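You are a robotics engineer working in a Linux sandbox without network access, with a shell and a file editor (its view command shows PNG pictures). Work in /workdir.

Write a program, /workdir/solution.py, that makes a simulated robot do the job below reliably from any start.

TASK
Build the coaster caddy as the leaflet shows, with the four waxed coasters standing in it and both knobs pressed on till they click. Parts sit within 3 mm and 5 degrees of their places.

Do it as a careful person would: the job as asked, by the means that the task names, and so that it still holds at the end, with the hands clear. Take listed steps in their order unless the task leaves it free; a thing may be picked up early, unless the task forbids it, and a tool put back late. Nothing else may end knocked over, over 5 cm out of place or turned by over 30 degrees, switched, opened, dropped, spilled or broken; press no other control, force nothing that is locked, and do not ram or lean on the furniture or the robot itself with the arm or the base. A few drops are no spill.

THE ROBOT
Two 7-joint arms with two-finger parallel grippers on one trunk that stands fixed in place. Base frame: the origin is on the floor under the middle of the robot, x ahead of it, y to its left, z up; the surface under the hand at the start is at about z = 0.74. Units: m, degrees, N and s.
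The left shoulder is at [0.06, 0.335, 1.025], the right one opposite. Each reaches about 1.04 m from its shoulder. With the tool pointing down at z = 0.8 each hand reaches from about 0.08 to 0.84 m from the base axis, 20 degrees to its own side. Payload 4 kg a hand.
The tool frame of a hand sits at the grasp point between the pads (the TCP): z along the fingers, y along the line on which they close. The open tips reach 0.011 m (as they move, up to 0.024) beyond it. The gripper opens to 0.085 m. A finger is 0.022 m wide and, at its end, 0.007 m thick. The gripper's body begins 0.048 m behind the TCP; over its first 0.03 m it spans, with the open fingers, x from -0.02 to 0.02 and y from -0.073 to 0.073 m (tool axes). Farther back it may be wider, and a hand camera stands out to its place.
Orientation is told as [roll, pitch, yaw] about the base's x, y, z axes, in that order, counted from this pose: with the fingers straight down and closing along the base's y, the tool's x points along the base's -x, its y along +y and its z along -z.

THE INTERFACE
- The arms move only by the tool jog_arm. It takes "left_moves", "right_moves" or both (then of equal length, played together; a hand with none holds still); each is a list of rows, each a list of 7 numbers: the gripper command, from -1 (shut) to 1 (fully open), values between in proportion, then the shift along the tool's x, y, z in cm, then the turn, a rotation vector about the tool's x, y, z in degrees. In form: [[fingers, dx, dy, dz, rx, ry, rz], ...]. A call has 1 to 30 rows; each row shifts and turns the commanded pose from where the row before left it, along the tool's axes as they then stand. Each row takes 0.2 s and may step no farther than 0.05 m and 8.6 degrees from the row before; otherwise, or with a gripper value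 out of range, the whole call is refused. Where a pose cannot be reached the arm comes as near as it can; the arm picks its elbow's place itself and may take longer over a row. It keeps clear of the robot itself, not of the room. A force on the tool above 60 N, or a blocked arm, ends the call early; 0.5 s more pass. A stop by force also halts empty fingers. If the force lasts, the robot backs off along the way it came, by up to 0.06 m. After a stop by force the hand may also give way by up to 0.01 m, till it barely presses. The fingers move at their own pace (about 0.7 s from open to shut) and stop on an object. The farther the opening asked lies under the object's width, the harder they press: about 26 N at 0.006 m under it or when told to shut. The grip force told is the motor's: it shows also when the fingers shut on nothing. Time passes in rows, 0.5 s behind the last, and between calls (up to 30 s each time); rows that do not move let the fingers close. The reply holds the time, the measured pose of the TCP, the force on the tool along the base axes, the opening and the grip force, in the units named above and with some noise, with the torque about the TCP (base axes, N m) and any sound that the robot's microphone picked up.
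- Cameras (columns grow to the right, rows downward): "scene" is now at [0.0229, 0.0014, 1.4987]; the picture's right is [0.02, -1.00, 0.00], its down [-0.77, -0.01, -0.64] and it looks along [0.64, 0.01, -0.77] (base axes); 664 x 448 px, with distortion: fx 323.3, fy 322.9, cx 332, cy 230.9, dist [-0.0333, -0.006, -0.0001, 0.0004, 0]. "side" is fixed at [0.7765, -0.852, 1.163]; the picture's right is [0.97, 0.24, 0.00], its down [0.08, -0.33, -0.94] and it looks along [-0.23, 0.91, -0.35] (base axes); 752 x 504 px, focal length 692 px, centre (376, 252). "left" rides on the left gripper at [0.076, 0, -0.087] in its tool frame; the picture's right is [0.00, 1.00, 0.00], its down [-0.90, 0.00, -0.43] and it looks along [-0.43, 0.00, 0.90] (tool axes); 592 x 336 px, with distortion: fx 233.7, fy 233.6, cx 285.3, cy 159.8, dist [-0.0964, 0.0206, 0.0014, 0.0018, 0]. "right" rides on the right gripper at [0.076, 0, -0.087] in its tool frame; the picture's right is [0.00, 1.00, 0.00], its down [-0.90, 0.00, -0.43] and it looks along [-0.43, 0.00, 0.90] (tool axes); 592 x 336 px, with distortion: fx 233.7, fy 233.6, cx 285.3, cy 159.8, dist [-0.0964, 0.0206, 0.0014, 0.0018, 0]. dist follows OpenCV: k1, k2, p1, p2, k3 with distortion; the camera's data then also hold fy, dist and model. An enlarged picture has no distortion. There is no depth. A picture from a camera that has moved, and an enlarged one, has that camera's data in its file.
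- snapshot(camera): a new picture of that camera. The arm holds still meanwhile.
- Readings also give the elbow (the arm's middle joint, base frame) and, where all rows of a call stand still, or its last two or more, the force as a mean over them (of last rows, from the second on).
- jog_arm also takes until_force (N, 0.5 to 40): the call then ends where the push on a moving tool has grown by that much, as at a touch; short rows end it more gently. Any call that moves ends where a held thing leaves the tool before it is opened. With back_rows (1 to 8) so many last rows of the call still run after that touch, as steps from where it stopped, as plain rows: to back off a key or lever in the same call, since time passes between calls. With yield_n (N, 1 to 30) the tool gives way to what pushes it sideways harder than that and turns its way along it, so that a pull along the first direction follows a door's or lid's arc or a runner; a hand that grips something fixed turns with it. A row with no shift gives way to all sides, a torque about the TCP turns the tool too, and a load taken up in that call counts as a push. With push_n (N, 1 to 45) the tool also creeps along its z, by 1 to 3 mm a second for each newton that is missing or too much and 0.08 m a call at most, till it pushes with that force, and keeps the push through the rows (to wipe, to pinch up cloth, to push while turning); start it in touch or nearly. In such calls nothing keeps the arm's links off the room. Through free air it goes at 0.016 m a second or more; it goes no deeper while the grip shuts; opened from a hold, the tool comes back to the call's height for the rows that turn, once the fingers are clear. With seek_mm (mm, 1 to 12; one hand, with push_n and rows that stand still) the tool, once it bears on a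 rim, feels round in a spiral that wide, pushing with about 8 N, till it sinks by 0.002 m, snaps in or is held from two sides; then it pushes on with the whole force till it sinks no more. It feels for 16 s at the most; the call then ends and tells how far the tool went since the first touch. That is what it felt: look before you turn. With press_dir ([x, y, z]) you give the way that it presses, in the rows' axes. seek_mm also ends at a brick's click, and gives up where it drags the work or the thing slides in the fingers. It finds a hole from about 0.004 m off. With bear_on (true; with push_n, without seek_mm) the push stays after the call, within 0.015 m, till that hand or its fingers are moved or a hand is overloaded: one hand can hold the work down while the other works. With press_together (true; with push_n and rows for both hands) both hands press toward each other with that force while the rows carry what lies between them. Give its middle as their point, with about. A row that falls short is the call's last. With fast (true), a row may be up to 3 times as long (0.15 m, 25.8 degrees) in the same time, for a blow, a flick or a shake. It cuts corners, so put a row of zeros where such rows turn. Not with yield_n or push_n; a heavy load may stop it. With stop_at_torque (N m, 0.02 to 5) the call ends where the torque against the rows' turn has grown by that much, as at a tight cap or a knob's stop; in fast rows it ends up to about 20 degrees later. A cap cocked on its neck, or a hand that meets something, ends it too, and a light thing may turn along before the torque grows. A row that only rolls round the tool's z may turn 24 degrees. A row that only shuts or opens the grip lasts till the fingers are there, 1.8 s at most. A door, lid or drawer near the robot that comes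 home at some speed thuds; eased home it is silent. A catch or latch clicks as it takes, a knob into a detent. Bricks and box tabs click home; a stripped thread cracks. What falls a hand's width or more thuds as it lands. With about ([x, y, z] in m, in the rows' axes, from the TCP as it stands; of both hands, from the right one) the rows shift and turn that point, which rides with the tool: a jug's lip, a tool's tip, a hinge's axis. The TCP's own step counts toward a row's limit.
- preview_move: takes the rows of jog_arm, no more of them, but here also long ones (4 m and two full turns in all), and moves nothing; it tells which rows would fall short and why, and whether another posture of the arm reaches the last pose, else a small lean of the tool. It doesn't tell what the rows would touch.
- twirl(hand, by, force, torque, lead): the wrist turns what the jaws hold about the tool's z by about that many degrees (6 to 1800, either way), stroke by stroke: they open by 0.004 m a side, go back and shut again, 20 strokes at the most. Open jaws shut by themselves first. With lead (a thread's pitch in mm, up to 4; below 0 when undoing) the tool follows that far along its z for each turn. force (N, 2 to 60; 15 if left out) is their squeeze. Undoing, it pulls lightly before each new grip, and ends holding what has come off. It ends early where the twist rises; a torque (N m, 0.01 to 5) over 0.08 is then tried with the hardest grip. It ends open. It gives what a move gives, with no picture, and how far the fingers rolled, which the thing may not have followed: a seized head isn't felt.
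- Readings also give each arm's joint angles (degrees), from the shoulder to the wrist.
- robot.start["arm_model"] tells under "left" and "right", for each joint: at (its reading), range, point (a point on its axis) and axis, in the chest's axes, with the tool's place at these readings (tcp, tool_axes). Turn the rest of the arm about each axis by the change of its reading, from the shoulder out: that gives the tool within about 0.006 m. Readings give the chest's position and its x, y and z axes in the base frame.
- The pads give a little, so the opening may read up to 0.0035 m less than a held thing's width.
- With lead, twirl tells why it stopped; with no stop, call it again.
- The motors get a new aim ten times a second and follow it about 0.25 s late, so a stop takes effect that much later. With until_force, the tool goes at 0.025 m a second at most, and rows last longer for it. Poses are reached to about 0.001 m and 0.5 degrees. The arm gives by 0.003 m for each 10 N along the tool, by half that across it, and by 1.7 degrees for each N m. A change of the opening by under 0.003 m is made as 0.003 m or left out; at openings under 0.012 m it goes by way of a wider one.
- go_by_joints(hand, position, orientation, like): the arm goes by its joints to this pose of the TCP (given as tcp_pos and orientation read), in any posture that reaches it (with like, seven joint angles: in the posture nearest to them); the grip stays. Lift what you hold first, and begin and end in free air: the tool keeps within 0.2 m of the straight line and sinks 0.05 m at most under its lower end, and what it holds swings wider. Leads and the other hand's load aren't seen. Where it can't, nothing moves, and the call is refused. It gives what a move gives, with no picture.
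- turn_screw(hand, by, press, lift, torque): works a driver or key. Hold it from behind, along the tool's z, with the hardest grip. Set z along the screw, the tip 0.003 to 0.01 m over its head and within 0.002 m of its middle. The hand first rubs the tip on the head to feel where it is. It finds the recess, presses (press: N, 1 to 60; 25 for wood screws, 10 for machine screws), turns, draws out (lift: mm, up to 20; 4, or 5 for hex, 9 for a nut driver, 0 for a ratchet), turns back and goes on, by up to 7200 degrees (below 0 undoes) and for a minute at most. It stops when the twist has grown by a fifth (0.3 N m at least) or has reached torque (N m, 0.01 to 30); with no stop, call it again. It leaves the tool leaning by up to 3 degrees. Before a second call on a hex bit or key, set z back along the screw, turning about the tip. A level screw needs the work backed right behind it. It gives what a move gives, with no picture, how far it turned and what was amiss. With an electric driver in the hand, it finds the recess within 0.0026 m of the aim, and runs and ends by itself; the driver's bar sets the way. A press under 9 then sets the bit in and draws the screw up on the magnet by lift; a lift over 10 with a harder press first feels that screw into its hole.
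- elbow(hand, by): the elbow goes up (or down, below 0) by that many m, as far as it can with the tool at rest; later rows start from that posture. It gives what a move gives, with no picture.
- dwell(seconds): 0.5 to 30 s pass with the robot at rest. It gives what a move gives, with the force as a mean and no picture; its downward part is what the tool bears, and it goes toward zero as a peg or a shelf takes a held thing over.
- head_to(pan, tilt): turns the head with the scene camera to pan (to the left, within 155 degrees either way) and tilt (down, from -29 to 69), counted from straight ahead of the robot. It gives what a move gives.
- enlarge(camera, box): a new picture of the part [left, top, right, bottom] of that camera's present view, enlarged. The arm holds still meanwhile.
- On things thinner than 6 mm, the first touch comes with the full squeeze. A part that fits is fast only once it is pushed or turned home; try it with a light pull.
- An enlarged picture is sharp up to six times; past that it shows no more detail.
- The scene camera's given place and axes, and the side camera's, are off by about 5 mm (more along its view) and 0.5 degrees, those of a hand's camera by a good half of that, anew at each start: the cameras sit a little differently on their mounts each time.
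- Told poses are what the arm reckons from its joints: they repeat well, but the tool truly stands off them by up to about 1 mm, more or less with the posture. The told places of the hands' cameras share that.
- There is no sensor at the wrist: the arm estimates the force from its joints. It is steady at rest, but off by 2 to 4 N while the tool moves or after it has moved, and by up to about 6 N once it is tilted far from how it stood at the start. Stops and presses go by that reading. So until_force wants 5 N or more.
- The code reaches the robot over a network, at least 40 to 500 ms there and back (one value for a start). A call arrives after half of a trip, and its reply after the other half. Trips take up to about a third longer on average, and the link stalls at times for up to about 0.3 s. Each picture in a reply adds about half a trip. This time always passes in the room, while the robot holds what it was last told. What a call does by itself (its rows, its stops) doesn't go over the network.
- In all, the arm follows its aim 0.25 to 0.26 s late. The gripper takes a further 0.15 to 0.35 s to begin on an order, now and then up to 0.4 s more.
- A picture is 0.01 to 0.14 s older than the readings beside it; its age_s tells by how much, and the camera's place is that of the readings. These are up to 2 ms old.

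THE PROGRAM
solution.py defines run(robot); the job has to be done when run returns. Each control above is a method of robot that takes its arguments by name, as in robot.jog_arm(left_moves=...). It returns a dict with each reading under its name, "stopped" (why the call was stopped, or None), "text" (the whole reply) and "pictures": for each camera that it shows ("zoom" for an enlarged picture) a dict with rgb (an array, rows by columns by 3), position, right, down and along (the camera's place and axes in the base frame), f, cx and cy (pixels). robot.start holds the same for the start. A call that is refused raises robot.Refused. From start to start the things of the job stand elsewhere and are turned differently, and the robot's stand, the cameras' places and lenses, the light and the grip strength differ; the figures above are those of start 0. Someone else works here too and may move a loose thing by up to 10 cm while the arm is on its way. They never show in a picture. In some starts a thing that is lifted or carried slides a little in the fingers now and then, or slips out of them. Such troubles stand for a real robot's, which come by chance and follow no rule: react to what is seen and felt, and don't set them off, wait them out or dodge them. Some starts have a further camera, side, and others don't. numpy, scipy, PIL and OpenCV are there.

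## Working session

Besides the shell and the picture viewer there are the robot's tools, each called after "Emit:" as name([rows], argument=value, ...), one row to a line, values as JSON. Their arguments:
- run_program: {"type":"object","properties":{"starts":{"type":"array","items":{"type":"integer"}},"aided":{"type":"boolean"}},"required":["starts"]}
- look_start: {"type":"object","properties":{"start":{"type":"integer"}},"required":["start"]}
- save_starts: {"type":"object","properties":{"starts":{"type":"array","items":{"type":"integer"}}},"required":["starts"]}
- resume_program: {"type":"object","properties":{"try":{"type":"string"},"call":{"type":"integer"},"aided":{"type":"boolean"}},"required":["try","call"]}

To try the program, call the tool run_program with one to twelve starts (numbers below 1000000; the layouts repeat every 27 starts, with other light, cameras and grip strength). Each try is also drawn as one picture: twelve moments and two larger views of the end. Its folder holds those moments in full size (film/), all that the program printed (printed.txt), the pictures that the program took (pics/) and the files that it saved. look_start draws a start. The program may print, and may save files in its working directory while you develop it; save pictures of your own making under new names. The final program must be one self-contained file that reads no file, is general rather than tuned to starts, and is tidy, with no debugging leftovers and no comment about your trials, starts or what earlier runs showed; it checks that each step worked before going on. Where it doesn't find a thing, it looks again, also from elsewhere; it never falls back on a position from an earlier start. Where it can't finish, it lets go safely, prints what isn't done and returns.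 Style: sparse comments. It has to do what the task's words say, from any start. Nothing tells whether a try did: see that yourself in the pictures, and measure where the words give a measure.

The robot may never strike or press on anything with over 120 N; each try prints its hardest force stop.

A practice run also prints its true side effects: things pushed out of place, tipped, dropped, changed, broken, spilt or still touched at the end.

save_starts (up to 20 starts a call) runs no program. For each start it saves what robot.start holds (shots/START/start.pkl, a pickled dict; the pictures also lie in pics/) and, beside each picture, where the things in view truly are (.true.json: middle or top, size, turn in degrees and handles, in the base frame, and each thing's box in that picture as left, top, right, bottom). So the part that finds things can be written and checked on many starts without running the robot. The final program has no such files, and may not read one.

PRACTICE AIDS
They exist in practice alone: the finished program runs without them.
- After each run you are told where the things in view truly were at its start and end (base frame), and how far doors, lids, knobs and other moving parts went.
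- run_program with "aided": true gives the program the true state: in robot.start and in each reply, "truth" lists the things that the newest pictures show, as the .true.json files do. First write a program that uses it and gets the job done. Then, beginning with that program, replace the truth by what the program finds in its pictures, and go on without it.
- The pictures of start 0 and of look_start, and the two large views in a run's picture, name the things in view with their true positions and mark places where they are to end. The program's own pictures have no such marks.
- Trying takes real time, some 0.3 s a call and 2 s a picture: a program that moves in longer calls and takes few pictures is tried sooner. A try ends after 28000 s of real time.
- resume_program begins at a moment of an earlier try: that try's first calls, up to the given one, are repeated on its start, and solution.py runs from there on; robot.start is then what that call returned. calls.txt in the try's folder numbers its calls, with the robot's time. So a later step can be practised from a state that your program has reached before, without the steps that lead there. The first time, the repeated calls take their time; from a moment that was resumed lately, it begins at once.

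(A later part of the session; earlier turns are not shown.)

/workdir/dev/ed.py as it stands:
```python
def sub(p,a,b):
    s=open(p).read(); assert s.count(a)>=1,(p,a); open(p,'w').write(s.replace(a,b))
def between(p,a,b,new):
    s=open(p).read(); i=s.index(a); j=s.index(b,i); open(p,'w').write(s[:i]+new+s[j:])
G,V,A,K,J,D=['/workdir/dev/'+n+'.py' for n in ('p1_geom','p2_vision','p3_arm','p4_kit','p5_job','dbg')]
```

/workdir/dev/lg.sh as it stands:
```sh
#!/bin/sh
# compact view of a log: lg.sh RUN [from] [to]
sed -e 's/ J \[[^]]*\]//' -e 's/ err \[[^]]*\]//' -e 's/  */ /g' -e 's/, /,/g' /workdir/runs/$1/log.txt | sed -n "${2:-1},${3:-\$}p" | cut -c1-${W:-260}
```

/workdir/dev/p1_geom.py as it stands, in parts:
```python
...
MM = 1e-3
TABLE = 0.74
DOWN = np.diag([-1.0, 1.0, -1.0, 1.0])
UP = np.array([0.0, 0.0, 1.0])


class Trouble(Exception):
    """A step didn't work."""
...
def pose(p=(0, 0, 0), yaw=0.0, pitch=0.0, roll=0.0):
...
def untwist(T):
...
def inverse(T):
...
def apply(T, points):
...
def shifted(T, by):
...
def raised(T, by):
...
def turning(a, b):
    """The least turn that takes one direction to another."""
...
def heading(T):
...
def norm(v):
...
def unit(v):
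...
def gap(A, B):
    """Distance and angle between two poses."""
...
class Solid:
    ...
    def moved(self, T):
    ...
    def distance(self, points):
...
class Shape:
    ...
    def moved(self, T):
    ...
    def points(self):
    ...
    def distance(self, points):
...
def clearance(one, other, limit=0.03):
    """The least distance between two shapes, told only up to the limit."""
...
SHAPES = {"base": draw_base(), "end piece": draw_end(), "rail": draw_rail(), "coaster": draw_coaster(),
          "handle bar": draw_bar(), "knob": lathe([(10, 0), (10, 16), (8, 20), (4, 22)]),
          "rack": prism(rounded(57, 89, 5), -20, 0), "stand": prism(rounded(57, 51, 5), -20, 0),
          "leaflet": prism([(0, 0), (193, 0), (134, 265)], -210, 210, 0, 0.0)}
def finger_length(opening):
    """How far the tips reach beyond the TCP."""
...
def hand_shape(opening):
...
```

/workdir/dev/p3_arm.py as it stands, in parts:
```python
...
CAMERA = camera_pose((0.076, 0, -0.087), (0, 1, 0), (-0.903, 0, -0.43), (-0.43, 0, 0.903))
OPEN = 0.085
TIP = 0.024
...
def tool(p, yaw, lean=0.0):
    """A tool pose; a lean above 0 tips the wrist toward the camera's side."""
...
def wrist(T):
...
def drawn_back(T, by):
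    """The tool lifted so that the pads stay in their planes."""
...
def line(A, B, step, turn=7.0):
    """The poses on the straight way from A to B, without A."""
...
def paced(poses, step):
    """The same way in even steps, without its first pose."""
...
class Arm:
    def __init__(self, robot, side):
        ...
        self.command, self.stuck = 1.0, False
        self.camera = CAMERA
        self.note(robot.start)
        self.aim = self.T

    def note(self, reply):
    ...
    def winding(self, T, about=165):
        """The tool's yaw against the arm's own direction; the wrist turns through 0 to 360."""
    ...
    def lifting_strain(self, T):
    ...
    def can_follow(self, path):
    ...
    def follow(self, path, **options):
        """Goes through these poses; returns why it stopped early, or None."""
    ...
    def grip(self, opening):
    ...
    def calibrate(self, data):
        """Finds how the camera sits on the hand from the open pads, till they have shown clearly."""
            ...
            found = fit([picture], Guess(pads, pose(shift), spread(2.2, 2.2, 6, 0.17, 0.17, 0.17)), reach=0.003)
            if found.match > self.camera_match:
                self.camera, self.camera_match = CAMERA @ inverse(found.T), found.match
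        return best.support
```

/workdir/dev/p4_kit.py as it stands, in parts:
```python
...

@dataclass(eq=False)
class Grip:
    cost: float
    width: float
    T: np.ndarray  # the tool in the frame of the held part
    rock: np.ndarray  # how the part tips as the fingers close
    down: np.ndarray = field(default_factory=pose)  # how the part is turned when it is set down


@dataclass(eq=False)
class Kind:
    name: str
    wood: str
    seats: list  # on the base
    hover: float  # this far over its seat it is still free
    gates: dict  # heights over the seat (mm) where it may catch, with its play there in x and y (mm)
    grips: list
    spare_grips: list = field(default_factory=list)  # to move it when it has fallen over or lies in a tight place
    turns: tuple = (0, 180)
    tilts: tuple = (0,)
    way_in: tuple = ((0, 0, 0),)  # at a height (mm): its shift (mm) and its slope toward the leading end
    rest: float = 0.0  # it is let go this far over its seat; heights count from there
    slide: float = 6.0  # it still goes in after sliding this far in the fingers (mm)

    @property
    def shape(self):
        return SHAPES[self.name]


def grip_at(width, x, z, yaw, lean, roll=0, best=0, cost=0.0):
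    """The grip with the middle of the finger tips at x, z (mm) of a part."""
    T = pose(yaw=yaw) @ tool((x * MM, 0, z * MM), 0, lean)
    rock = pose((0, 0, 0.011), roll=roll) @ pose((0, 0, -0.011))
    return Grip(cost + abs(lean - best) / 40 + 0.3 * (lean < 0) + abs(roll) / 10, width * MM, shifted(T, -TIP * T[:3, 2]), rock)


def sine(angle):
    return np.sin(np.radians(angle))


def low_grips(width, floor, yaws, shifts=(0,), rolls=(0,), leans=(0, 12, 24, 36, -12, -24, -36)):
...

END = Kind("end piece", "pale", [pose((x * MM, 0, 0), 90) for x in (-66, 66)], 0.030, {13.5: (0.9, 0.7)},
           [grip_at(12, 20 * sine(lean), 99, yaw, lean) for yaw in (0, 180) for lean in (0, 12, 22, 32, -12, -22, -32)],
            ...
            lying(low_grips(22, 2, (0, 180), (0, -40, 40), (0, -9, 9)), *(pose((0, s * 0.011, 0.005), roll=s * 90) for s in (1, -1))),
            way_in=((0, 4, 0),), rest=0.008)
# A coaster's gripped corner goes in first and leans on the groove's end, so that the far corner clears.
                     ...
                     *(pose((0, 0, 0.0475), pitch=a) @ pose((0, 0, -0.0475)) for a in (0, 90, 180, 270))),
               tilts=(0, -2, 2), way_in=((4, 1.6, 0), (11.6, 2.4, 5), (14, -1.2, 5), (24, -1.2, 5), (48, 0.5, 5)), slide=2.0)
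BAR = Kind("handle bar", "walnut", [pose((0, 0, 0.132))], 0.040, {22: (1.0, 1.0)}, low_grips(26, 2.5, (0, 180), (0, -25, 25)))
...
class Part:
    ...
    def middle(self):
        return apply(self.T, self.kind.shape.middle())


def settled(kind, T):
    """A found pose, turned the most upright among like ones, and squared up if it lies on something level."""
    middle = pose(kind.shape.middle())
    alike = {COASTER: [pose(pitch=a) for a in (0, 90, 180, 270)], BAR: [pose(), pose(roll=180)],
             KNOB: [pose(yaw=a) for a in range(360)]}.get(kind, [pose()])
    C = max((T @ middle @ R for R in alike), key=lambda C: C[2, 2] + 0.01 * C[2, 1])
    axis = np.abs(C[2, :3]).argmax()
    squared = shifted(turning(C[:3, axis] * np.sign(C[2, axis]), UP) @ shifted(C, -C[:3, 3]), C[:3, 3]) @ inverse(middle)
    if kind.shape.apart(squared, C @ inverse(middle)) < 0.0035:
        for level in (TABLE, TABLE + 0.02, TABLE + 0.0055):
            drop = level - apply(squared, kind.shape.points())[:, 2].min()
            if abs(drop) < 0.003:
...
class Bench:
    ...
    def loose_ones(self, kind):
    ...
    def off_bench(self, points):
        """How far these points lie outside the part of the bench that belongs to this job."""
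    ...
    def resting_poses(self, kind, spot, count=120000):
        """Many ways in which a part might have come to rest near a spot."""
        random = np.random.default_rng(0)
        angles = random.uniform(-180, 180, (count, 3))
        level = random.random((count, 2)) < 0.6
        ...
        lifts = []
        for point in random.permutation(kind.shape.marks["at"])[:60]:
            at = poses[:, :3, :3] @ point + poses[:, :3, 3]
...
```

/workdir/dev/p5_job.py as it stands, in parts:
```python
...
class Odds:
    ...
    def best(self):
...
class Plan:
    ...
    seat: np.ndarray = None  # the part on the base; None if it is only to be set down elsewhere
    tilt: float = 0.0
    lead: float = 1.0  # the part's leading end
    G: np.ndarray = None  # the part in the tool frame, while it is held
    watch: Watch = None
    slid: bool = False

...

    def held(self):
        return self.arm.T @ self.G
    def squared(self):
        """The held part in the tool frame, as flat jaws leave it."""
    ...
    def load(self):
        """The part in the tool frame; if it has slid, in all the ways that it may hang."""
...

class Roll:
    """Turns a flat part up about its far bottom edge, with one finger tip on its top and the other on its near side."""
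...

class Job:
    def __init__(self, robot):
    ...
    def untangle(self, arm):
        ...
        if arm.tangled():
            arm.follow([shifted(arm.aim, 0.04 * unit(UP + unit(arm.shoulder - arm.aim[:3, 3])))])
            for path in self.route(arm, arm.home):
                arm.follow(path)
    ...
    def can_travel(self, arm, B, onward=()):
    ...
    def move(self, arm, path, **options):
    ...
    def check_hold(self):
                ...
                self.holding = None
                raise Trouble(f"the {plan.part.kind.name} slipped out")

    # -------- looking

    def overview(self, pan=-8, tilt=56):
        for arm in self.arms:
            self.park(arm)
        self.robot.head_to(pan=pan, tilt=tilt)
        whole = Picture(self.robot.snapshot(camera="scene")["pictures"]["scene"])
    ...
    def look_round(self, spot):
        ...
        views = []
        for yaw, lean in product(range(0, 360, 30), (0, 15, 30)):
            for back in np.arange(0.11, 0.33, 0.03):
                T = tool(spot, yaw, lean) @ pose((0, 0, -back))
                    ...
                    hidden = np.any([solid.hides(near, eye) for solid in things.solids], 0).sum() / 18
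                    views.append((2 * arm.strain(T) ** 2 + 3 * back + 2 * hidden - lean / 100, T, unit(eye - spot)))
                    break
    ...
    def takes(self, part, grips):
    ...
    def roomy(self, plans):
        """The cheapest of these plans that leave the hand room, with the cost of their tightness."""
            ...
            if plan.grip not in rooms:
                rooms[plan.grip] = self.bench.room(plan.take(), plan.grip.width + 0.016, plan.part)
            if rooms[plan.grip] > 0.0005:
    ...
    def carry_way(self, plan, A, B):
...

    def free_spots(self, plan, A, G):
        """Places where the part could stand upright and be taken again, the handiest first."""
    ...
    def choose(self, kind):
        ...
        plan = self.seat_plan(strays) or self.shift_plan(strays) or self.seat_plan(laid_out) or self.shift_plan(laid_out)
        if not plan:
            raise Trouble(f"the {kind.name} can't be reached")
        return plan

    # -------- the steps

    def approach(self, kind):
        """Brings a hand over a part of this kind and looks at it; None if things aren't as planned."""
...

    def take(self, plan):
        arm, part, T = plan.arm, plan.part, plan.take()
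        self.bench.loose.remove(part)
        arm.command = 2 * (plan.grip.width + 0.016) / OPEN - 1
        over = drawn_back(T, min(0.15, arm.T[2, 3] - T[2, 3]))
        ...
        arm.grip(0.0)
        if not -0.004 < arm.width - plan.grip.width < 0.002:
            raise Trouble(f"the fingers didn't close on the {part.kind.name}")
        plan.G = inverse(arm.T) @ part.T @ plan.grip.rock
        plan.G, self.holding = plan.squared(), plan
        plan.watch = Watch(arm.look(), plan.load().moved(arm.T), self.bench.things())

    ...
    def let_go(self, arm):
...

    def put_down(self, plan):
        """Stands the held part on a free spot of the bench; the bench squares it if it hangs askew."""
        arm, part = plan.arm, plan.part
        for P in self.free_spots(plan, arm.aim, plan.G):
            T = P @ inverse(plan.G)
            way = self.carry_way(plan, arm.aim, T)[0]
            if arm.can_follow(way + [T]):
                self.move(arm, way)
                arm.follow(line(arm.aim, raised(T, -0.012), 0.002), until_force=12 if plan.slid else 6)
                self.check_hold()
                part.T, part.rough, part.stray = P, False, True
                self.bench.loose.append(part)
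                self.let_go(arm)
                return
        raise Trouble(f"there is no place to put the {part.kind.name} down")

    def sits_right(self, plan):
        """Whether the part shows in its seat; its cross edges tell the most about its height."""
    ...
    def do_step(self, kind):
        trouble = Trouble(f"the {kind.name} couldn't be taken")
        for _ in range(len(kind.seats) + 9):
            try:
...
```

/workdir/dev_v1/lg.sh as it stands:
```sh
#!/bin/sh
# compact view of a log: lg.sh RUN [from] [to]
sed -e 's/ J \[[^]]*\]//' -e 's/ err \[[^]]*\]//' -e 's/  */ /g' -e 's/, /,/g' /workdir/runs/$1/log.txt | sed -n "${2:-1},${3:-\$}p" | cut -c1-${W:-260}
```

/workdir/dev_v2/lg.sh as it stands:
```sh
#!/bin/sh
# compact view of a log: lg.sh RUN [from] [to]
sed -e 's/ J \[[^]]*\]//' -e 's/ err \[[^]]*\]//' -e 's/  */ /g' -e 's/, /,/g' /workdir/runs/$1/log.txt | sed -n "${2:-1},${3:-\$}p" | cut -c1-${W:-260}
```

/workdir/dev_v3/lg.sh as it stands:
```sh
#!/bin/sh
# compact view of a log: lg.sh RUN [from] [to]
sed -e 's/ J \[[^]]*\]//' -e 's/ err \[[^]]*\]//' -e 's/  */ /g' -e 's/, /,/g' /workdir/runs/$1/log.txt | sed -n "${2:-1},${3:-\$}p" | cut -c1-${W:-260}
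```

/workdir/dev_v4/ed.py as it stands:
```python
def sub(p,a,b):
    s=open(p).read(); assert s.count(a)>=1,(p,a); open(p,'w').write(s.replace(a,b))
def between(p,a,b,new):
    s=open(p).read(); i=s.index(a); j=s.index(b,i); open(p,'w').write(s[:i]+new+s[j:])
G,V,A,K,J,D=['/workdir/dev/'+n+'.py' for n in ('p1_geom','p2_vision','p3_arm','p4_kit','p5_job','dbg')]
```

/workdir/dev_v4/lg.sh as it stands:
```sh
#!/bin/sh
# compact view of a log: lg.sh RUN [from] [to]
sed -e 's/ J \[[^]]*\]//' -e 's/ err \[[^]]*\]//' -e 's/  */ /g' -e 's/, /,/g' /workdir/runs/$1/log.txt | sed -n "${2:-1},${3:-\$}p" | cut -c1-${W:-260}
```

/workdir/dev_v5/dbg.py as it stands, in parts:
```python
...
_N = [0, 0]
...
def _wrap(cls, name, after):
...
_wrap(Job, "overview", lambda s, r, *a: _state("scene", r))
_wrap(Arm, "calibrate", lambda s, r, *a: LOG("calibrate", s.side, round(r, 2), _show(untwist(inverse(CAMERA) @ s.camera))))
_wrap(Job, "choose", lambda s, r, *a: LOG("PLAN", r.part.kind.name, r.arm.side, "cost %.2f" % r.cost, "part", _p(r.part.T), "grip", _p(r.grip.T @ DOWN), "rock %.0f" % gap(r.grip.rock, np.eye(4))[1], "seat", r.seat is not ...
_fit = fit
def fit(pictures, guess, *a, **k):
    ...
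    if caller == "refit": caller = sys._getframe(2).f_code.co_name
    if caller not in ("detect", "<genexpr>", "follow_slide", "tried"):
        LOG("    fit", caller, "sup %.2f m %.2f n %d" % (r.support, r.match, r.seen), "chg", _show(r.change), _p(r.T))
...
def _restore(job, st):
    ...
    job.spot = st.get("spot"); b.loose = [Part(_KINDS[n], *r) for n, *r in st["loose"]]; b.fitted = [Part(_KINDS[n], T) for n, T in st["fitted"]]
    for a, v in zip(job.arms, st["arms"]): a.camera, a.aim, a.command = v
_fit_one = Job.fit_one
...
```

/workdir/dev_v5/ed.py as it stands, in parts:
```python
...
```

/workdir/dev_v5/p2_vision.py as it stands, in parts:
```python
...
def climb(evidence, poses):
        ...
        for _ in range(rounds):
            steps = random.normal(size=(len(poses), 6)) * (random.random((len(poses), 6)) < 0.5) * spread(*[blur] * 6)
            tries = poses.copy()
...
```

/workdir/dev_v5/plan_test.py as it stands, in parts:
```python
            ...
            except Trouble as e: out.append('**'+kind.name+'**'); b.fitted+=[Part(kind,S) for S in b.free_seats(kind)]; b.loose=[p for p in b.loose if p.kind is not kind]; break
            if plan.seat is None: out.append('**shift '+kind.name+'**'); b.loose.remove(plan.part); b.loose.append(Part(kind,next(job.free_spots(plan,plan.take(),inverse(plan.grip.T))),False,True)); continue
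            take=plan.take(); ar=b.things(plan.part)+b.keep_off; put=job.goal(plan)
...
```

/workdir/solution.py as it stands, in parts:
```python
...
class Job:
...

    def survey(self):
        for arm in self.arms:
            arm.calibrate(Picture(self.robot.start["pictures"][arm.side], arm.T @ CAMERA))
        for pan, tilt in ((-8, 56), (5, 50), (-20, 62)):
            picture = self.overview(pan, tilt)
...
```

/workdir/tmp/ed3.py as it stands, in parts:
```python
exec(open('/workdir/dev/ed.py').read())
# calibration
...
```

```bash
cd /workdir; cat > tmp/ed4.py <<'E'
exec(open('/workdir/dev/ed.py').read())
sub(A, "found.match\n        return best.support\n", "found.match\n")
sub(A, "        self.camera = CAMERA\n        self.note(robot.start)\n        self.aim = self.T\n",
       "        self.camera, self.camera_match = CAMERA, 0.0\n        self.note(robot.start)\n        self.aim = self.T\n        self.calibrate(robot.start[\"pictures\"][side])\n")
sub(J, '''        for arm in self.arms:
            arm.calibrate(Picture(self.robot.start["pictures"][arm.side], arm.T @ CAMERA))
''', '')
sub(D, '''_wrap(Arm, "calibrate", lambda s, r, *a: LOG("calibrate", s.side, round(r, 2), _show(untwist(inverse(CAMERA) @ s.camera))))''',
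 '''_cal = Arm.calibrate
def _cal2(s, data):
    m = s.camera_match; _cal(s, data)
    if m != s.camera_match: LOG("calibrate", s.side, round(s.camera_match, 2), _show(untwist(inverse(CAMERA) @ s.camera)))
Arm.calibrate = _cal2''')
sub(D, '''("detect", "<genexpr>", "follow_slide", "tried")''', '''("detect", "<genexpr>", "calibrate", "tried")''')
sub(D, '''LOG("PLAN", r.part.kind.name, r.arm.side,''', '''LOG("PLAN", r.part.kind.name, type(r.grip).__name__, r.arm.side,''')
sub(D, "a.camera, a.aim, a.command = v", "a.camera, a.aim, a.command = v; a.camera_match = 1")

# shared random numbers, so that a repeated search differs
sub(G, "UP = np.array([0.0, 0.0, 1.0])\n", "UP = np.array([0.0, 0.0, 1.0])\nRANDOM = np.random.default_rng(0)\n")
sub(V, '''    random = np.random.default_rng(0)
    rate =''', '''    rate =''')
sub(V, "steps = random.normal(size=(len(poses), 6)) * (random.random(", "steps = RANDOM.normal(size=(len(poses), 6)) * (RANDOM.random(")
s = open(K).read().replace("        random = np.random.default_rng(0)\n", "")
for f in ("uniform", "random", "normal", "permutation"): s = s.replace("random.%s(" % f, "RANDOM.%s(" % f)
open(K, "w").write(s)

# grips
between(K, "@dataclass(eq=False)\nclass Grip:", "@dataclass(eq=False)\nclass Kind:", '''@dataclass(eq=False)
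class Grip:
    cost: float
    width: float
    T: np.ndarray  # the tool in the frame of the held part
    rock: np.ndarray = field(default_factory=pose)  # how the part tips as the fingers close
    down: np.ndarray = field(default_factory=pose)  # how the part is turned when it is set down
    play: float = 0.016  # the fingers come this much wider


class Drag(Grip):
    """Finger tips set on a part's top, to slide it over the bench."""


class Roll(Grip):
    """One finger tip on a flat part's top and the other on its near side, to turn it up about its far bottom edge."""
    STEEP = 73  # from here on its foot no longer skids
    SINK = 0.0025

    def __init__(self, shape, quarter, face, shift, finger):
        _, thick, length = np.ptp(shape.points(), axis=0)
        self.edge = pose(shape.middle(), pitch=quarter) @ pose(yaw=face) @ pose((shift * MM, -thick / 2, -length / 2))
        self.near, top = np.array([(0, 0.36 * thick, length), (0, thick, 0.2 * length)])
        width = norm(self.near - top)
        tips = pose((self.near + top) / 2, roll=90 + np.degrees(np.arcsin(0.64 * thick / width)))
        super().__init__(abs(shift) / 60, width, self.edge @ tips @ pose((0, 0, -finger_length(width)), finger), play=0.002)

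    def way(self, T):
        """The tool's poses that stand up a part lying at T, and where it then stands."""
        edge = T @ self.edge
        slope = np.degrees(np.arctan2(edge[2, 2], edge[2, 1]))

        def turned(angle):  # at first it is pushed along too, which keeps it against the near finger
            ahead = np.cross(UP, edge[:3, 0]) * np.interp(angle - slope, (0, 30), (0, 0.009))
            return shifted(edge @ pose(roll=slope - angle), ahead)

        way = [raised(turned(a) @ inverse(self.edge) @ self.T, -self.SINK) for a in np.linspace(slope, self.STEEP, 20)]
        way += [shifted(way[-1], apply(turned(a), self.near) - apply(turned(self.STEEP), self.near)) for a in (78, 82, 86, 91)]
        return way, turned(90) @ inverse(self.edge)


''')
sub(K, "    turns: tuple = (0, 180)\n", "    rolls: list = field(default_factory=list)\n    turns: tuple = (0, 180)\n")
sub(K, '''END = Kind(''', '''def rolls_of(name, quarters, shifts):
    return [Roll(SHAPES[name], *choice) for choice in product(quarters, (0, 180), shifts, (0, 180))]


END = Kind(''')
sub(K, "            way_in=((0, 4, 0),), rest=0.008)", "            rolls_of(\"rail\", (0,), (0, -35, 35)), way_in=((0, 4, 0),), rest=0.008)")
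sub(K, "               tilts=(0, -2, 2), way_in", "               rolls_of(\"coaster\", (0, 90, 180, 270), (0, -20, 20)),\n               tilts=(0, -2, 2), way_in")
sub(K, '''        return apply(self.T, self.kind.shape.middle())

''', '''        return apply(self.T, self.kind.shape.middle())

    def drags(self):
        axis = abs(self.T[2, :3]).argmax()
        normal, thick = self.T[:3, axis] * np.sign(self.T[2, axis]), np.ptp(self.kind.shape.points(), axis=0)[axis]
        top, placed = self.middle() + normal * thick / 2, self.placed()
        flat = pose(top) @ turning(normal, UP) @ pose(-top) @ self.T
        for opening, yaw, lean in product((0.07, 0.03, 0.0), range(0, 360, 15), (0, 20)):
            T = tool(top, heading(flat) + yaw, lean) @ pose((0, 0, -finger_length(opening)))
            tips = top + np.outer((1, -1), T[:3, 1]) * (opening / 2 + 0.003) - 0.003 * UP
            if thick < 0.03 and normal[2] > 0.75 and placed.distance(tips).max() < 0:
                yield Drag(lean / 40 - 15 * opening, opening, inverse(flat) @ T, inverse(self.T) @ flat, flat, 0.0)

''')

# job
between(J, "class Roll:", "class Job:", "")
sub(J, "    G: np.ndarray = None  # the part in the tool frame, while it is held\n", "    G: np.ndarray = None  # the part in the tool frame, while it is held\n    width: float = 0.0\n")
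sub(J, '''    def held(self):''', '''    def opening(self):
        return self.grip.width + self.grip.play

    def held(self):''')
sub(J, "plan.take(), plan.grip.width + 0.016, plan.part)", "plan.take(), plan.opening(), plan.part)")
sub(J, "arm.command = 2 * (plan.grip.width + 0.016) / OPEN - 1", "arm.command = 2 * plan.opening() / OPEN - 1")
sub(J, "        plan.G, self.holding = plan.squared(), plan\n", "        plan.G, plan.width, self.holding = plan.squared(), arm.width, plan\n")
sub(J, '''                raise Trouble(f"the {plan.part.kind.name} slipped out")
''', '''                raise Trouble(f"the {plan.part.kind.name} slipped out")
            if plan.part.kind is END and plan.arm.width < plan.width - 0.002:
                plan.G, plan.width, plan.slid = inverse(plan.arm.T) @ raised(plan.held(), -0.04), plan.arm.width, True
                raise Trouble("the end piece slid down to its peg")
''')
sub(J, '''            arm.follow([shifted(arm.aim, 0.04 * unit(UP + unit(arm.shoulder - arm.aim[:3, 3])))])
''', '''            reach = wrist(arm.aim) - arm.shoulder
            arm.follow([shifted(arm.aim, 0.04 * unit(UP + unit(reach * (1, 1, 0)) * np.sign(0.5 - norm(reach))))])
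''')
sub(J, "        for yaw, lean in product(range(0, 360, 30), (0, 15, 30)):\n", "        for yaw, lean in product(np.arange(0, 360, 30) + RANDOM.uniform(0, 30), (0, 15, 30)):\n")
sub(J, "2 * hidden - lean / 100, T,", "2 * hidden - lean / 100 + RANDOM.uniform(0, 0.2), T,")
between(J, "    def free_spots(", "    # -------- the steps", '''    def rolls(self, part):
        """The ways to stand this part up where it lies."""
        bench, found = self.bench, []
        things = bench.things(part) + bench.keep_off
        for plan in self.takes(part, part.kind.rolls):
            edge = part.T @ plan.grip.edge
            if abs(edge[2, 0]) > 0.1 or edge[2, 3] > TABLE + 0.004:
                continue
            way, stood = plan.grip.way(part.T)
            stood = part.kind.shape.moved(stood)
            strain = max(map(plan.arm.lifting_strain, way[3::4]))
            if strain < 1 and bench.off_bench(stood.points()).max() < -0.01 and clearance(stood, things) > 0.004:
                room = min(clearance(hand_shape(plan.opening()).moved(T), things, 0.015) for T in [plan.take()] + way[3::4])
                plan.cost += 2 * strain ** 2 + 3 * (1 - room / 0.015) ** 2
                found += [plan] if room > 0.001 else []
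        return found

    def roll_plan(self, parts):
        for plan in sorted((plan for part in parts for plan in self.rolls(part)), key=lambda plan: plan.cost)[:10]:
            way = plan.grip.way(plan.part.T)[0]
            if self.can_travel(plan.arm, drawn_back(plan.take(), 0.06), way + [raised(way[-1], 0.12)]):
                return plan
        return None

    def usable(self, part, T):
        """Whether the part could be fitted, or at least stood up, if it lay at T."""
        before, part.T = part.T, settled(part.kind, T)
        if part.T[2, 2] > 0.9:
            found = self.plans(part)
        else:
            found = self.rolls(part) or self.roomy(self.takes(part, [grip for grip in part.kind.spare_grips if grip.down[2, 2] > 0.9]))
        part.T = before
        return bool(found)

    def drag_way(self, plan, B):
        """The tool's level way to over B, or None if the part or the hand would meet something."""
        A, shares = plan.take(), np.linspace(0, 1, 17)
        way = [shifted(R, A[:3, 3] + s * (B - A)[:3, 3] * (1, 1, 0)) for R, s in zip(plan.arm.turns(A, B, shares, False), shares)]
        things, part, hand = self.bench.things(plan.part), plan.part.placed().moved(inverse(A)), hand_shape(plan.opening())
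        least = clearance(part.moved(A), things, 0.004) - 0.001
        clear = all(clearance(part.moved(T), things, 0.004) > least and clearance(hand.moved(T), things, 0.004) > 0 for T in way)
        return way if clear and gap(A, B)[1] < 100 else None

    def free_spots(self, plan):
        """Places where the part could be set down and taken again, the handiest first; each with the tool's pose and way there."""
        arm, shape, bench, dragged = plan.arm, plan.part.kind.shape, self.bench, isinstance(plan.grip, Drag)
        A, G = (plan.take(), inverse(plan.grip.T)) if plan.G is None else (arm.aim, plan.G)
        down = shape.moved(plan.grip.down)
        down = shifted(plan.grip.down, -np.r_[down.middle()[:2], down.points()[:, 2].min()])
        turns = heading(inverse(bench.row)) + np.arange(-90, 91, 15) if dragged else range(0, 360, 30)
        places = [bench.row @ pose((u * MM, v * MM, 0), yaw) @ down
                  for u, v, yaw in product(range(-480, 130, 30), range(-165, 100 if dragged else -90, 35), turns)]
        tools = [P @ inverse(G) for P in places]
        costs = [2 * arm.lifting_strain(T) ** 2 + gap(A, T)[0] * 2 + abs(arm.winding(T) - arm.winding(A)) / 300 for T in tools]
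        things, tried, found = bench.things(plan.part) + bench.keep_off, [], 0
        for cost, P, T in sorted(zip(costs, places, tools), key=lambda spot: spot[0]):
            if found == 6 or len(tried) == 30 or cost > 3.5:
                return
            placed = plan.load().moved(T)
            if (all(distance > 0.09 or angle > 25 for distance, angle in (gap(T, other) for other in tried))
                    and bench.off_bench(placed.points()).max() < -0.02 and clearance(placed, things) > 0.025
                    and bench.room(T, plan.opening(), plan.part) > 0.008 and (not dragged or self.drag_way(plan, T))):
                tried.append(T)
                if self.usable(plan.part, P):
                    found += 1
                    yield P, T, self.drag_way(plan, T) if dragged else self.carry_way(plan, A, T)[0]

    def shift_plan(self, parts, grips=lambda part: part.kind.grips + part.kind.spare_grips):
        """A way to bring one of these parts to where it can be taken for fitting."""
        plans = [plan for part in parts for plan in self.roomy(self.takes(part, grips(part)))]
        for plan in sorted(plans, key=lambda plan: plan.cost)[:8]:
            for _, plan.put, way in self.free_spots(plan):
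                if self.can_travel(plan.arm, drawn_back(plan.take(), 0.06), [plan.take()] + way + [plan.put]):
                    return plan
        return None

    def choose(self, kind):
        parts = self.bench.loose_ones(kind)
        strays, laid_out = [part for part in parts if part.stray], [part for part in parts if not part.stray]
        if kind.wood == "pale":  # from the open end of their holder
            laid_out = sorted(laid_out, key=lambda part: gap(part.T, self.bench.base)[0])[:1]
        planners = (self.seat_plan, self.roll_plan, self.shift_plan, partial(self.shift_plan, grips=Part.drags))
        for group, planner in product((strays, laid_out), planners):
            plan = planner(group)
            if plan:
                return plan
        self.forget((strays + laid_out)[0])
        raise Trouble(f"the {kind.name} can't be reached")

    def forget(self, part):
        """Has a part looked for afresh."""
        self.bench.loose.remove(part)
        self.spot = part.middle()

''')
sub(J, "    tilt: float = 0.0\n", "    put: np.ndarray = None  # the tool's pose as it sets it down\n    tilt: float = 0.0\n")
between(J, "    def take(self, plan):", "        if not -0.004 < arm.width", '''    def come_down(self, plan, T):
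        arm = plan.arm
        arm.command = 2 * plan.opening() / OPEN - 1
        over = drawn_back(T, min(0.15, arm.T[2, 3] - T[2, 3]))
        self.move(arm, line(arm.aim, over, 0.01) + [over] * 3)
        self.move(arm, line(over, T, 0.005), until_force=10)

    def roll_up(self, plan):
        arm, part = plan.arm, plan.part
        edge, (way, stood) = part.T @ plan.grip.edge, plan.grip.way(part.T)
        self.forget(part)
        self.come_down(plan, shifted(plan.take(), 0.003 * edge[:3, 1] + 0.005 * edge[:3, 2]))
        self.move(arm, line(arm.aim, shifted(plan.take(), 0.002 * edge[:3, 1]), 0.002))
        arm.follow(line(arm.aim, way[0], 0.001))
        arm.grip(plan.grip.width - 0.003)
        self.spot = (self.spot + apply(stood, part.kind.shape.middle())) / 2
        for piece in np.split(np.array(way), (6, 11, 16, 20, 21, 22, 23)):
            if not arm.stuck and norm(arm.force) < 30:
                arm.follow(list(piece))
        arm.grip(plan.grip.width + 0.008)
        self.move(arm, line(arm.aim, shifted(arm.aim, 0.03 * (UP - arm.aim[:3, 2])), 0.005))

    def drag(self, plan):
        arm, way = plan.arm, self.drag_way(plan, plan.put)
        self.forget(plan.part)
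        if way:
            self.come_down(plan, raised(way[0], 0.008))
            arm.follow(line(arm.aim, raised(way[0], -0.005), 0.0015), until_force=5)
            way = paced(way[:1] + way, 0.004)
            for piece in np.array_split(np.array(way), len(way) // 25 + 1):
                arm.follow([raised(T, arm.aim[2, 3] - T[2, 3]) for T in piece], push_n=6)
            self.spot = arm.T[:3, 3] + TIP * arm.T[:3, 2]
            self.move(arm, line(arm.aim, raised(arm.aim, 0.04), 0.008))

    def take(self, plan):
        arm, part = plan.arm, plan.part
        self.forget(part)
        self.come_down(plan, plan.take())
        arm.grip(0.0)
''')
between(J, "    def put_down(", "    def sits_right(", '''    def put_down(self, plan):
        """Sets the held part on a free spot of the bench, or failing that on whatever is under it."""
        arm, part = plan.arm, plan.part
        for P, T, way in self.free_spots(plan):
            if arm.can_follow(way + [T]):
                self.move(arm, way)
                arm.follow(line(arm.aim, raised(T, -0.012), 0.002), until_force=12 if plan.slid else 6)
                self.check_hold()
                part.T, part.rough, part.stray = settled(part.kind, P), False, True
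                self.bench.loose.append(part)
                break
        else:
            height = apply(plan.held(), part.kind.shape.points())[:, 2].min() - TABLE
            arm.follow(line(arm.aim, raised(arm.aim, -height - 0.005), 0.003), until_force=6)
        self.let_go(arm)

''')
sub(J, '''        if not plan:
            return
        self.take(plan)
        if plan.seat is None:
            self.put_down(plan)
            return
        pushes =''', '''        if not plan:
            return
        {Grip: self.take, Roll: self.roll_up, Drag: self.drag}[type(plan.grip)](plan)
        if plan.seat is None:
            return
        pushes =''')
sub(J, "range(len(kind.seats) + 9)", "range(len(kind.seats) + 14)")
sub('/workdir/dev/plan_test.py', "next(job.free_spots(plan,plan.take(),inverse(plan.grip.T)))", "next(job.free_spots(plan))[0]")
sub('/workdir/dev/plan_test.py', "'**shift '+kind.name+'**'", "'**'+type(plan.grip).__name__+' '+kind.name+'**'")
E
python3 tmp/ed4.py && ./mk.sh && cat dev/resume.sh && python3 dev/plan_test.py 0 20
```

```text
2213 solution.py
#!/bin/sh
# resume.sh RUN CALL [extra file]: dev build that takes up the state saved at that call
cd /workdir; cat dev/p[0-9]_*.py dev/dbg.py > solution.py
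python3 - $1 $2 >> solution.py <<'P'
import sys,base64
d=base64.b64encode(open('/workdir/runs/%s/s%03d.pkl'%(sys.argv[1],int(sys.argv[2])),'rb').read()).decode()
print('import base64\n_ST = pickle.loads(base64.b64decode("%s"))\n_N[0] = %d\nJob.survey = lambda self: _restore(self, _ST)'%(d,int(sys.argv[2])))
P
[ -n "$3" ] && cat $3 >> solution.py
python3 -m py_compile solution.py
0 Er1.8[-32 11/12 h51 n30/30 c0] Er1.8[-32 12/12 h51 n23/23 c0] Rr0.6[0 12/12 h83 n14/15 c0] Rl1.7[-12 11/12 h191 n50/50 c0] Cl2.4[20 9/3 h76 n38/39 c0] Cl4.5[20 9/0 h76 n28/40 c0] Cl5.9[30 9/0 h119 n42/42 c0] Cr6.0[-20 12/0 h76 n40/52 c0] Hl1.9[-24 12/12 h192 n31/31 c0] Kl2.1[0 12/4 h198 n26/26 c0] Kr3.4[24 12/2 h198 n37/37 c0] 25s
20 Er0.6[0 10/12 h51 n31/31 c0] Er0.6[0 12/12 h51 n25/25 c0] Rl0.6[0 12/12 h83 n20/21 c0] Rl1.7[0 8/12 h191 n44/44 c0] Cl2.4[20 9/3 h76 n39/40 c0] Cl4.3[20 9/0 h76 n40/41 c0] Cl4.5[10 10/0 h76 n43/44 c0] Cr4.6[20 12/0 h119 n43/44 c0] Hr1.0[0 8/12 h192 n27/27 c0] Kr1.8[0 12/4 h198 n30/30 c0] Kl2.7[0 12/4 h198 n41/41 c0] 44s
```

```bash
cd /workdir; cat > tmp/e5.py <<'E'

def _survey(self):
    b = self.bench
    b.base = pose((0.469, -0.087, 0.76), -91)
    b.fixed = {"rack": pose((0.485, 0.130, 0.76), 0), "stand": pose((0.485, -0.305, 0.76), 0)}
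    b.row = row = pose((0.485, -0.305, TABLE), -90)
    b.fixed["leaflet"] = row @ pose((-0.264, 0.197 - 0.0965, 0))
    zones = [(165, 500, -220, 50, 16), (160, 500, 50, 200, 130), (190, 500, 160, 200, 420), (-600, 500, 320, 360, 600)]
    b.keep_off = total(slab(rectangle(*zone[:4]), 0, zone[4]) for zone in zones).moved(row)
    b.fitted = [Part(k, S) for k in (END, RAIL, COASTER) for S in k.seats]
    b.loose = [Part(BAR, pose((0.359, -0.058, TABLE), -92)), Part(KNOB, pose((0.316, -0.302, TABLE))), Part(KNOB, pose((0.548, -0.383, TABLE)))]
    for a in self.arms: a.aim = a.T
Job.survey = _survey
_N[0] = 239
E
cat dev/p[0-9]_*.py dev/dbg.py tmp/e5.py > solution.py; python3 -m py_compile solution.py
```

```text
(no output)
```

Emit:
resume_program(try="034_start101", call=239, aided=true)

```text
start 101: the program crashed; ended at 467 s after 0 calls; force stops 0; side effects: none; picture: runs/035_start101/film.png
truly, at the start (base frame, m): caddy base middle [0.485, -0.09, 0.75], turned -90.0 degrees; waxed coaster middle [0.485, 0.199, 0.792], turned 0.0 degrees; waxed coaster middle [0.485, 0.153, 0.792], turned 0.0 degrees; waxed coaster middle [0.485, 0.107, 0.792], turned 0.0 degrees; waxed coaster middle [0.485, 0.061, 0.792], turned 0.0 degrees; caddy end piece middle [0.485, -0.273, 0.83], turned -90.0 degrees; caddy rail middle [0.294, 0.037, 0.751], turned 82.0 degrees; caddy end piece middle [0.485, -0.337, 0.83], turned -90.0 degrees; caddy rail middle [0.369, 0.15, 0.751], turned -76.0 degrees; caddy handle bar middle [0.359, -0.058, 0.746], turned -92.0 degrees; caddy knob middle [0.316, -0.302, 0.751], turned -167.0 degrees; caddy knob middle [0.548, -0.383, 0.751], turned 147.0 degrees; red hose plug middle [0.445, -0.478, 0.747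], turned -90.0 degrees; coaster caddy leaflet middle [0.682, -0.041, 0.873], turned -87.0 degrees; red hose plug middle [0.445, -0.532, 0.747], turned -90.0 degrees; red trainer hose middle [0.353, -0.543, 0.744]
truly, at the end (base frame, m): caddy base middle [0.469, -0.087, 0.75], turned -91.0 degrees; waxed coaster middle [0.469, -0.126, 0.793], turned -1.0 degrees; waxed coaster middle [0.469, -0.1, 0.793], turned -1.0 degrees; waxed coaster middle [0.47, -0.074, 0.793], turned -2.0 degrees; waxed coaster middle [0.471, -0.048, 0.793], turned -2.0 degrees; caddy end piece middle [0.471, -0.021, 0.831], turned -91.0 degrees; caddy rail middle [0.414, -0.086, 0.787], turned 89.0 degrees; caddy end piece middle [0.468, -0.153, 0.831], turned -91.0 degrees; caddy rail middle [0.525, -0.088, 0.787], turned -91.0 degrees; caddy handle bar middle [0.359, -0.058, 0.746], turned -92.0 degrees; caddy knob middle [0.316, -0.302, 0.751], turned -167.0 degrees; caddy knob middle [0.548, -0.383, 0.751], turned 147.0 degrees; green trainer hose middle [0.353, -0.655, 0.744]
Traceback (most recent call last):
  File "solution.py", line 2208, in run
    _run(spy)
    ~~~~^^^^^
  File "solution.py", line 2073, in run
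    job = Job(robot)
  File "solution.py", line 2201, in _init2
    _JOB[0] = self; _init(self, robot)
                    ~~~~~^^^^^^^^^^^^^
  File "solution.py", line 1477, in __init__
    self.arms = [Arm(robot, side) for side in ("left", "right")]
                 ~~~^^^^^^^^^^^^^
  File "solution.py", line 884, in __init__
    self.calibrate(robot.start["pictures"][side])
                   ~~~~~~~~~~~~~~~~~~~~~~~^^^^^^
KeyError: 'left'
```

```bash
cd /workdir; python3 - <<'E'
exec(open('/workdir/dev/ed.py').read())
sub(A, '''        self.calibrate(robot.start["pictures"][side])\n''', '')
sub(J, '''    def survey(self):
''', '''    def survey(self):
        for arm in self.arms:
            arm.calibrate(self.robot.start["pictures"][arm.side])
''')
E
cat dev/p[0-9]_*.py dev/dbg.py tmp/e5.py > solution.py; python3 -m py_compile solution.py
```

```text
(no output)
```

Emit:
resume_program(try="034_start101", call=239, aided=true)

```text
start 101: the program ran to its end; ended at 727 s after 130 calls; force stops 0; side effects: none; picture: runs/036_start101/film.png
truly, at the start (base frame, m): caddy base middle [0.485, -0.09, 0.75], turned -90.0 degrees; waxed coaster middle [0.485, 0.199, 0.792], turned 0.0 degrees; waxed coaster middle [0.485, 0.153, 0.792], turned 0.0 degrees; waxed coaster middle [0.485, 0.107, 0.792], turned 0.0 degrees; waxed coaster middle [0.485, 0.061, 0.792], turned 0.0 degrees; caddy end piece middle [0.485, -0.273, 0.83], turned -90.0 degrees; caddy rail middle [0.294, 0.037, 0.751], turned 82.0 degrees; caddy end piece middle [0.485, -0.337, 0.83], turned -90.0 degrees; caddy rail middle [0.369, 0.15, 0.751], turned -76.0 degrees; caddy handle bar middle [0.359, -0.058, 0.746], turned -92.0 degrees; caddy knob middle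 [0.316, -0.302, 0.751], turned -167.0 degrees; caddy knob middle [0.548, -0.383, 0.751], turned 147.0 degrees; red hose plug middle [0.445, -0.478, 0.747], turned -90.0 degrees; coaster caddy leaflet middle [0.682, -0.041, 0.873], turned -87.0 degrees; red hose plug middle [0.445, -0.532, 0.747], turned -90.0 degrees; red trainer hose middle [0.353, -0.543, 0.744]
truly, at the end (base frame, m): caddy base middle [0.47, -0.087, 0.75], turned -91.0 degrees; waxed coaster middle [0.47, -0.126, 0.793], turned -1.0 degrees; waxed coaster middle [0.47, -0.1, 0.793], turned -1.0 degrees; waxed coaster middle [0.471, -0.074, 0.793], turned -2.0 degrees; waxed coaster middle [0.471, -0.048, 0.793], turned -2.0 degrees; caddy end piece middle [0.472, -0.021, 0.831], turned -91.0 degrees; caddy rail middle [0.415, -0.086, 0.787], turned 89.0 degrees; caddy end piece middle [0.469, -0.153, 0.831], turned -91.0 degrees; caddy rail middle [0.525, -0.088, 0.787], turned -91.0 degrees; caddy handle bar middle [0.47, -0.087, 0.898], turned -91.0 degrees; caddy knob middle [0.472, -0.021, 0.915], turned -136.0 degrees; caddy knob middle [0.469, -0.152, 0.915], turned 173.0 degrees; green trainer hose middle [0.353, -0.655, 0.744]
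```

```bash
cd /workdir; W=200 dev/lg.sh 036_start101 1 75 | grep -v "fit check"
```

```text
 3 STATE at call 239
 9 #240 preview every row is in reach
 9 PLAN handle bar Drag right cost -0.56 part (359.0 -58.0 740.0 | [ 0. 0. -92.]) grip (0.0 0.0 28.2 | [ 0. 0. 90.]) rock 0 seat False 0.0
 9 #241 preview every row is in reach
 10 #242 t472 r 1 [0.1293,-0.7494,1.0793] [0.4,0.0,-130.1] F [-0.8,1.0,1.0] w 0.0851 
 13 #243 t478 r 25 [0.3564,-0.0573,0.8368] [-0.2,0.5,-1.6] F [-1.2,1.9,2.9] w 0.0851 
 15 #245 snapshot right
 15 calibrate right 0.91 [ 2.16 -0.74 -4.57 0.03 0.05 -0.02]
 16 #246 t481 r 4 [0.3594,-0.0581,0.8374] [-0.1,-0.1,-1.8] F [-1.2,2.2,1.5] w 0.0699 
 18 #247 t484 r 13 {'until_force': 10} [0.3594,-0.0584,0.7767] [-0.1,-0.1,-1.8] F [-2.0,0.0,2.0] w 0.0699 
 20 #248 t487 r 9 {'until_force': 5} [0.3601,-0.0578,0.7683] [-0.1,-0.1,-1.8] F [-0.9,0.7,3.3] w 0.0699 STOP stopped in row 9 (right hand): F
 25 #249 t490 r 12 {'push_n': 6} [0.3197,-0.034,0.7682] [0.0,-0.2,27.8] F [1.4,2.0,7.5] w 0.0705 
 27 #250 t492 r 6 [0.3199,-0.0351,0.8067] [0.0,-0.3,27.9] F [-0.5,2.5,1.8] w 0.0699 
 27 #251 preview every row is in reach
 28 #252 preview every row is in reach
 29 #253 t494 r 4 [0.32,-0.0353,0.8815] [0.0,-0.3,27.8] F [0.2,1.3,1.9] w 0.0699 
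 33 #254 t500 r 27 [0.3282,-0.0568,0.8871] [-10.1,-0.2,-160.4] F [-1.0,2.1,3.4] w 0.0851 
 35 #255 t503 r 13 [0.3317,-0.0683,0.8788] [0.3,-15.1,109.2] F [-0.2,1.5,2.6] w 0.0851 
 37 #257 snapshot right
 38 #258 preview every row is in reach
 38 #259 preview every row is in reach
 39 #260 t506 r 1 [0.3319,-0.0684,0.8789] [0.2,-15.1,109.3] F [-0.5,1.4,2.3] w 0.0851 
 41 #261 t512 r 27 [0.2915,0.0467,0.891] [0.0,-30.0,-70.9] F [-0.4,2.6,1.6] w 0.0851 
 44 #263 snapshot right
 44 #264 preview every row is in reach
 44 #265 preview every row is in reach
 45 #266 t515 r 1 [0.292,0.0465,0.8911] [0.1,-30.0,-71.0] F [-0.9,2.2,2.0] w 0.0851 
 47 #267 t518 r 14 [0.3544,-0.0223,0.8794] [0.0,-15.1,-160.9] F [0.1,1.9,0.9] w 0.0851 
 50 #269 snapshot right
 50 #270 preview every row is in reach
 50 #271 preview every row is in reach
 51 #272 t521 r 1 [0.3543,-0.0223,0.8795] [0.1,-15.0,-160.7] F [0.1,1.8,0.9] w 0.0851 
 55 #273 t527 r 27 [0.2854,-0.0452,0.8789] [0.0,-15.0,19.3] F [0.3,1.9,2.1] w 0.0851 
 57 #275 snapshot right
 63 locate score 0.45 match 0.77 n 650 (319.8 -34.7 740.2 | [ 0.6 -0.1 -63.4])
 63 LOCATED handle bar True loose [('(319.8 -34.7 740.0 | [ 0. 0. -63.4])',array([319.8,-34.7,746. ]))] fitted 8
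 63 truth [([0.319,-0.035,0.746],-63.0,0)]
 63 STATE at call 275
 68 #276 preview every row is in reach
 68 PLAN handle bar Grip right cost 0.35 part (319.8 -34.7 740.0 | [ 0. 0. -63.4]) grip (0.0 0.0 26.5 | [0. 0. 0.]) rock 0 seat (0.0 0.0 132.0 | [0. 0. 0.]) 0
 68 #277 preview every row is in reach
 69 #278 t537 r 1 [0.2857,-0.0454,0.8788] [0.0,-14.9,19.1] F [0.4,1.4,2.6] w 0.0851 
 71 #279 t540 r 12 [0.3194,-0.0349,0.8296] [-0.3,-0.3,-63.4] F [-0.5,2.8,1.9] w 0.0851 
 73 #281 snapshot right
 75 #282 t544 r 4 [0.3198,-0.0357,0.8299] [0.1,0.1,-63.2] F [0.0,3.0,2.7] w 0.042 
 77 #283 t547 r 13 {'until_force': 10} [0.3199,-0.0353,0.7666] [0.0,0.1,-63.2] F [-1.4,1.8,1.9] w 0.042 
 79 #284 t548 r 2 [0.32,-0.0354,0.7668] [0.1,0.1,-63.2] F [-1.4,1.7,1.8] w 0.026 
 80 #286 snapshot right
 89 #287 t556 r 25 [0.4701,-0.0884,0.9588] [0.0,0.3,-91.3] F [1.0,2.9,1.3] w 0.026 
 89 #288 t557 r 1 {'until_force': 9} [0.4699,-0.0885,0.9591] [0.1,0.3,-91.3] F [1.1,3.1,1.4] w 0.026 
 92 #290 snapshot right
 92 held [ 1 ] weight 10.71
 92 fit sight sup 0.99 m 0.87 n 102 chg [ 0. -0.04 0. 0.02 0. 0.16] (469.9 -88.5 959.0 | [-180. -0.3 88.5])
 92 HELD true-believed [-1. 0.1 -0.2] tilt 0
 94 #291 t560 r 7 {'until_force': 7} [0.4691,-0.0891,0.9431] [0.0,0.3,-91.3] F [-0.8,3.1,0.7] w 0.026 
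 94 at [ 0.54 -0.04] h 24.3
 100 #292 t564 r 19 {'until_force': 7} [0.4695,-0.0886,0.9189] [0.1,0.2,-91.3] F [-2.0,1.1,2.4] w 0.026 STOP stopped in row 18 (right hand): F
 100 at [0.07 0.39] h 0.1
 101 #293 t566 r 2 [0.4695,-0.0886,0.9189] [0.1,0.2,-91.3] F [-2.3,1.1,1.7] w 0.0384 
 103 #294 t568 r 9 [0.4686,-0.0888,0.9892] [0.1,0.2,-91.3] F [-0.4,1.7,1.3] w 0.0384 
 104 #295 t570 r 2 [0.4687,-0.0889,0.9892] [0.1,0.2,-91.8] F [-0.1,1.3,1.5] w 0.0503 
 107 #297 snapshot right
```

```bash
cd /workdir; for r in 028_start20 026_start13 024_start0 024_start8 024_start6 024_start12 024_start9 028_start21; do echo == $r; grep -E "STATE|TROUBLE|LOCATED" runs/$r/log.txt | cut -c1-150 | grep -B1 -A2 -m2 -E "TROUBLE" | head -9; done; dev/resume.sh 029_start18 169
```

```text
== 028_start20
 173 STATE at call 86
 207 TROUBLE the rail slipped out
 250 LOCATED rail True loose [('(413.0 -303.7 740.0 | [  0.    0.  -94.2])', array([ 413. , -303.7,  751. ]))] fitted 3
 250 STATE at call 125
 253 TROUBLE the rail can't be reached
 253 STATE at call 125
 256 TROUBLE the rail can't be reached
== 026_start13
 159 STATE at call 82
 181 TROUBLE the rail slipped out
 214 LOCATED rail True loose [('(354.3 -51.6 745.0 | [-90.    0.  -93.9])', array([365.3, -52.4, 745. ]))] fitted 3
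 214 STATE at call 115
 214 TROUBLE the rail can't be reached
 214 STATE at call 115
 214 TROUBLE the rail can't be reached
== 024_start0
  90 STATE at call 44
 104 TROUBLE the rail slipped out
 133 STATE at call 76
== 024_start8
 262 STATE at call 147
 281 TROUBLE the coaster slipped out
 298 STATE at call 176
== 024_start6
 236 STATE at call 122
 250 TROUBLE the coaster slipped out
 274 STATE at call 151
== 024_start12
 286 STATE at call 163
 297 TROUBLE the coaster slipped out
 320 STATE at call 196
== 024_start9
  26 STATE at call 5
  46 TROUBLE the end piece slipped out
  73 STATE at call 37
== 028_start21
  25 STATE at call 7
  66 TROUBLE the end piece slid in the fingers
  81 STATE at call 31
 125 LOCATED end piece True loose [('(398.8 -307.1 746.0 | [  90.     0.  -124.6])', array([ 340.9, -267.2,  746. ]))] fitted 0
 125 STATE at call 62
 162 TROUBLE there is no place to put the end piece down
 166 TROUBLE there is no place to put the end piece down
 170 TROUBLE there is no place to put the end piece down
```

Emit:
resume_program(try="029_start18", call=169, aided=true)

```text
start 18: the program ran to its end; ended at 958 s after 314 calls; force stops 0; side effects: none; picture: runs/037_start18/film.png
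truly, at the start (base frame, m): caddy base middle [0.453, -0.138, 0.75], turned -95.0 degrees; waxed coaster middle [0.435, 0.199, 0.792], turned 0.0 degrees; waxed coaster middle [0.435, 0.153, 0.792], turned 0.0 degrees; waxed coaster middle [0.435, 0.107, 0.792], turned 0.0 degrees; waxed coaster middle [0.435, 0.061, 0.792], turned 0.0 degrees; caddy end piece middle [0.435, -0.273, 0.83], turned -90.0 degrees; caddy rail middle [0.26, 0.117, 0.751], turned -96.0 degrees; caddy end piece middle [0.435, -0.337, 0.83], turned -90.0 degrees; caddy rail middle [0.326, 0.063, 0.751], turned -106.0 degrees; caddy handle bar middle [0.299, -0.123, 0.746], turned 97.0 degrees; caddy knob middle [0.305, -0.301, 0.751], turned 71.0 degrees; caddy knob middle [0.556, -0.332, 0.751], turned 2.0 degrees; red hose plug middle [0.395, -0.478, 0.747], turned -90.0 degrees; coaster caddy leaflet middle [0.65, -0.045, 0.873], turned -90.0 degrees; red hose plug middle [0.395, -0.532, 0.747], turned -90.0 degrees; red trainer hose middle [0.303, -0.543, 0.744]
truly, at the end (base frame, m): caddy base middle [0.458, -0.165, 0.75], turned -92.0 degrees; waxed coaster middle [0.458, -0.126, 0.793], turned 178.0 degrees; waxed coaster middle [0.459, -0.152, 0.793], turned 178.0 degrees; waxed coaster middle [0.458, -0.178, 0.793], turned 178.0 degrees; waxed coaster middle [0.457, -0.204, 0.793], turned 88.0 degrees; caddy end piece middle [0.46, -0.099, 0.831], turned -92.0 degrees; caddy rail middle [0.403, -0.163, 0.787], turned -92.0 degrees; caddy end piece middle [0.456, -0.23, 0.831], turned -92.0 degrees; caddy rail middle [0.513, -0.167, 0.787], turned -92.0 degrees; caddy handle bar middle [0.458, -0.165, 0.898], turned 88.0 degrees; caddy knob middle [0.46, -0.1, 0.915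], turned 100.0 degrees; caddy knob middle [0.456, -0.23, 0.915], turned 31.0 degrees; green trainer hose middle [0.303, -0.655, 0.744]; red trainer hose middle [0.303, -0.543, 0.744]; green hose plug middle [0.395, -0.644, 0.747], turned -90.0 degrees
```

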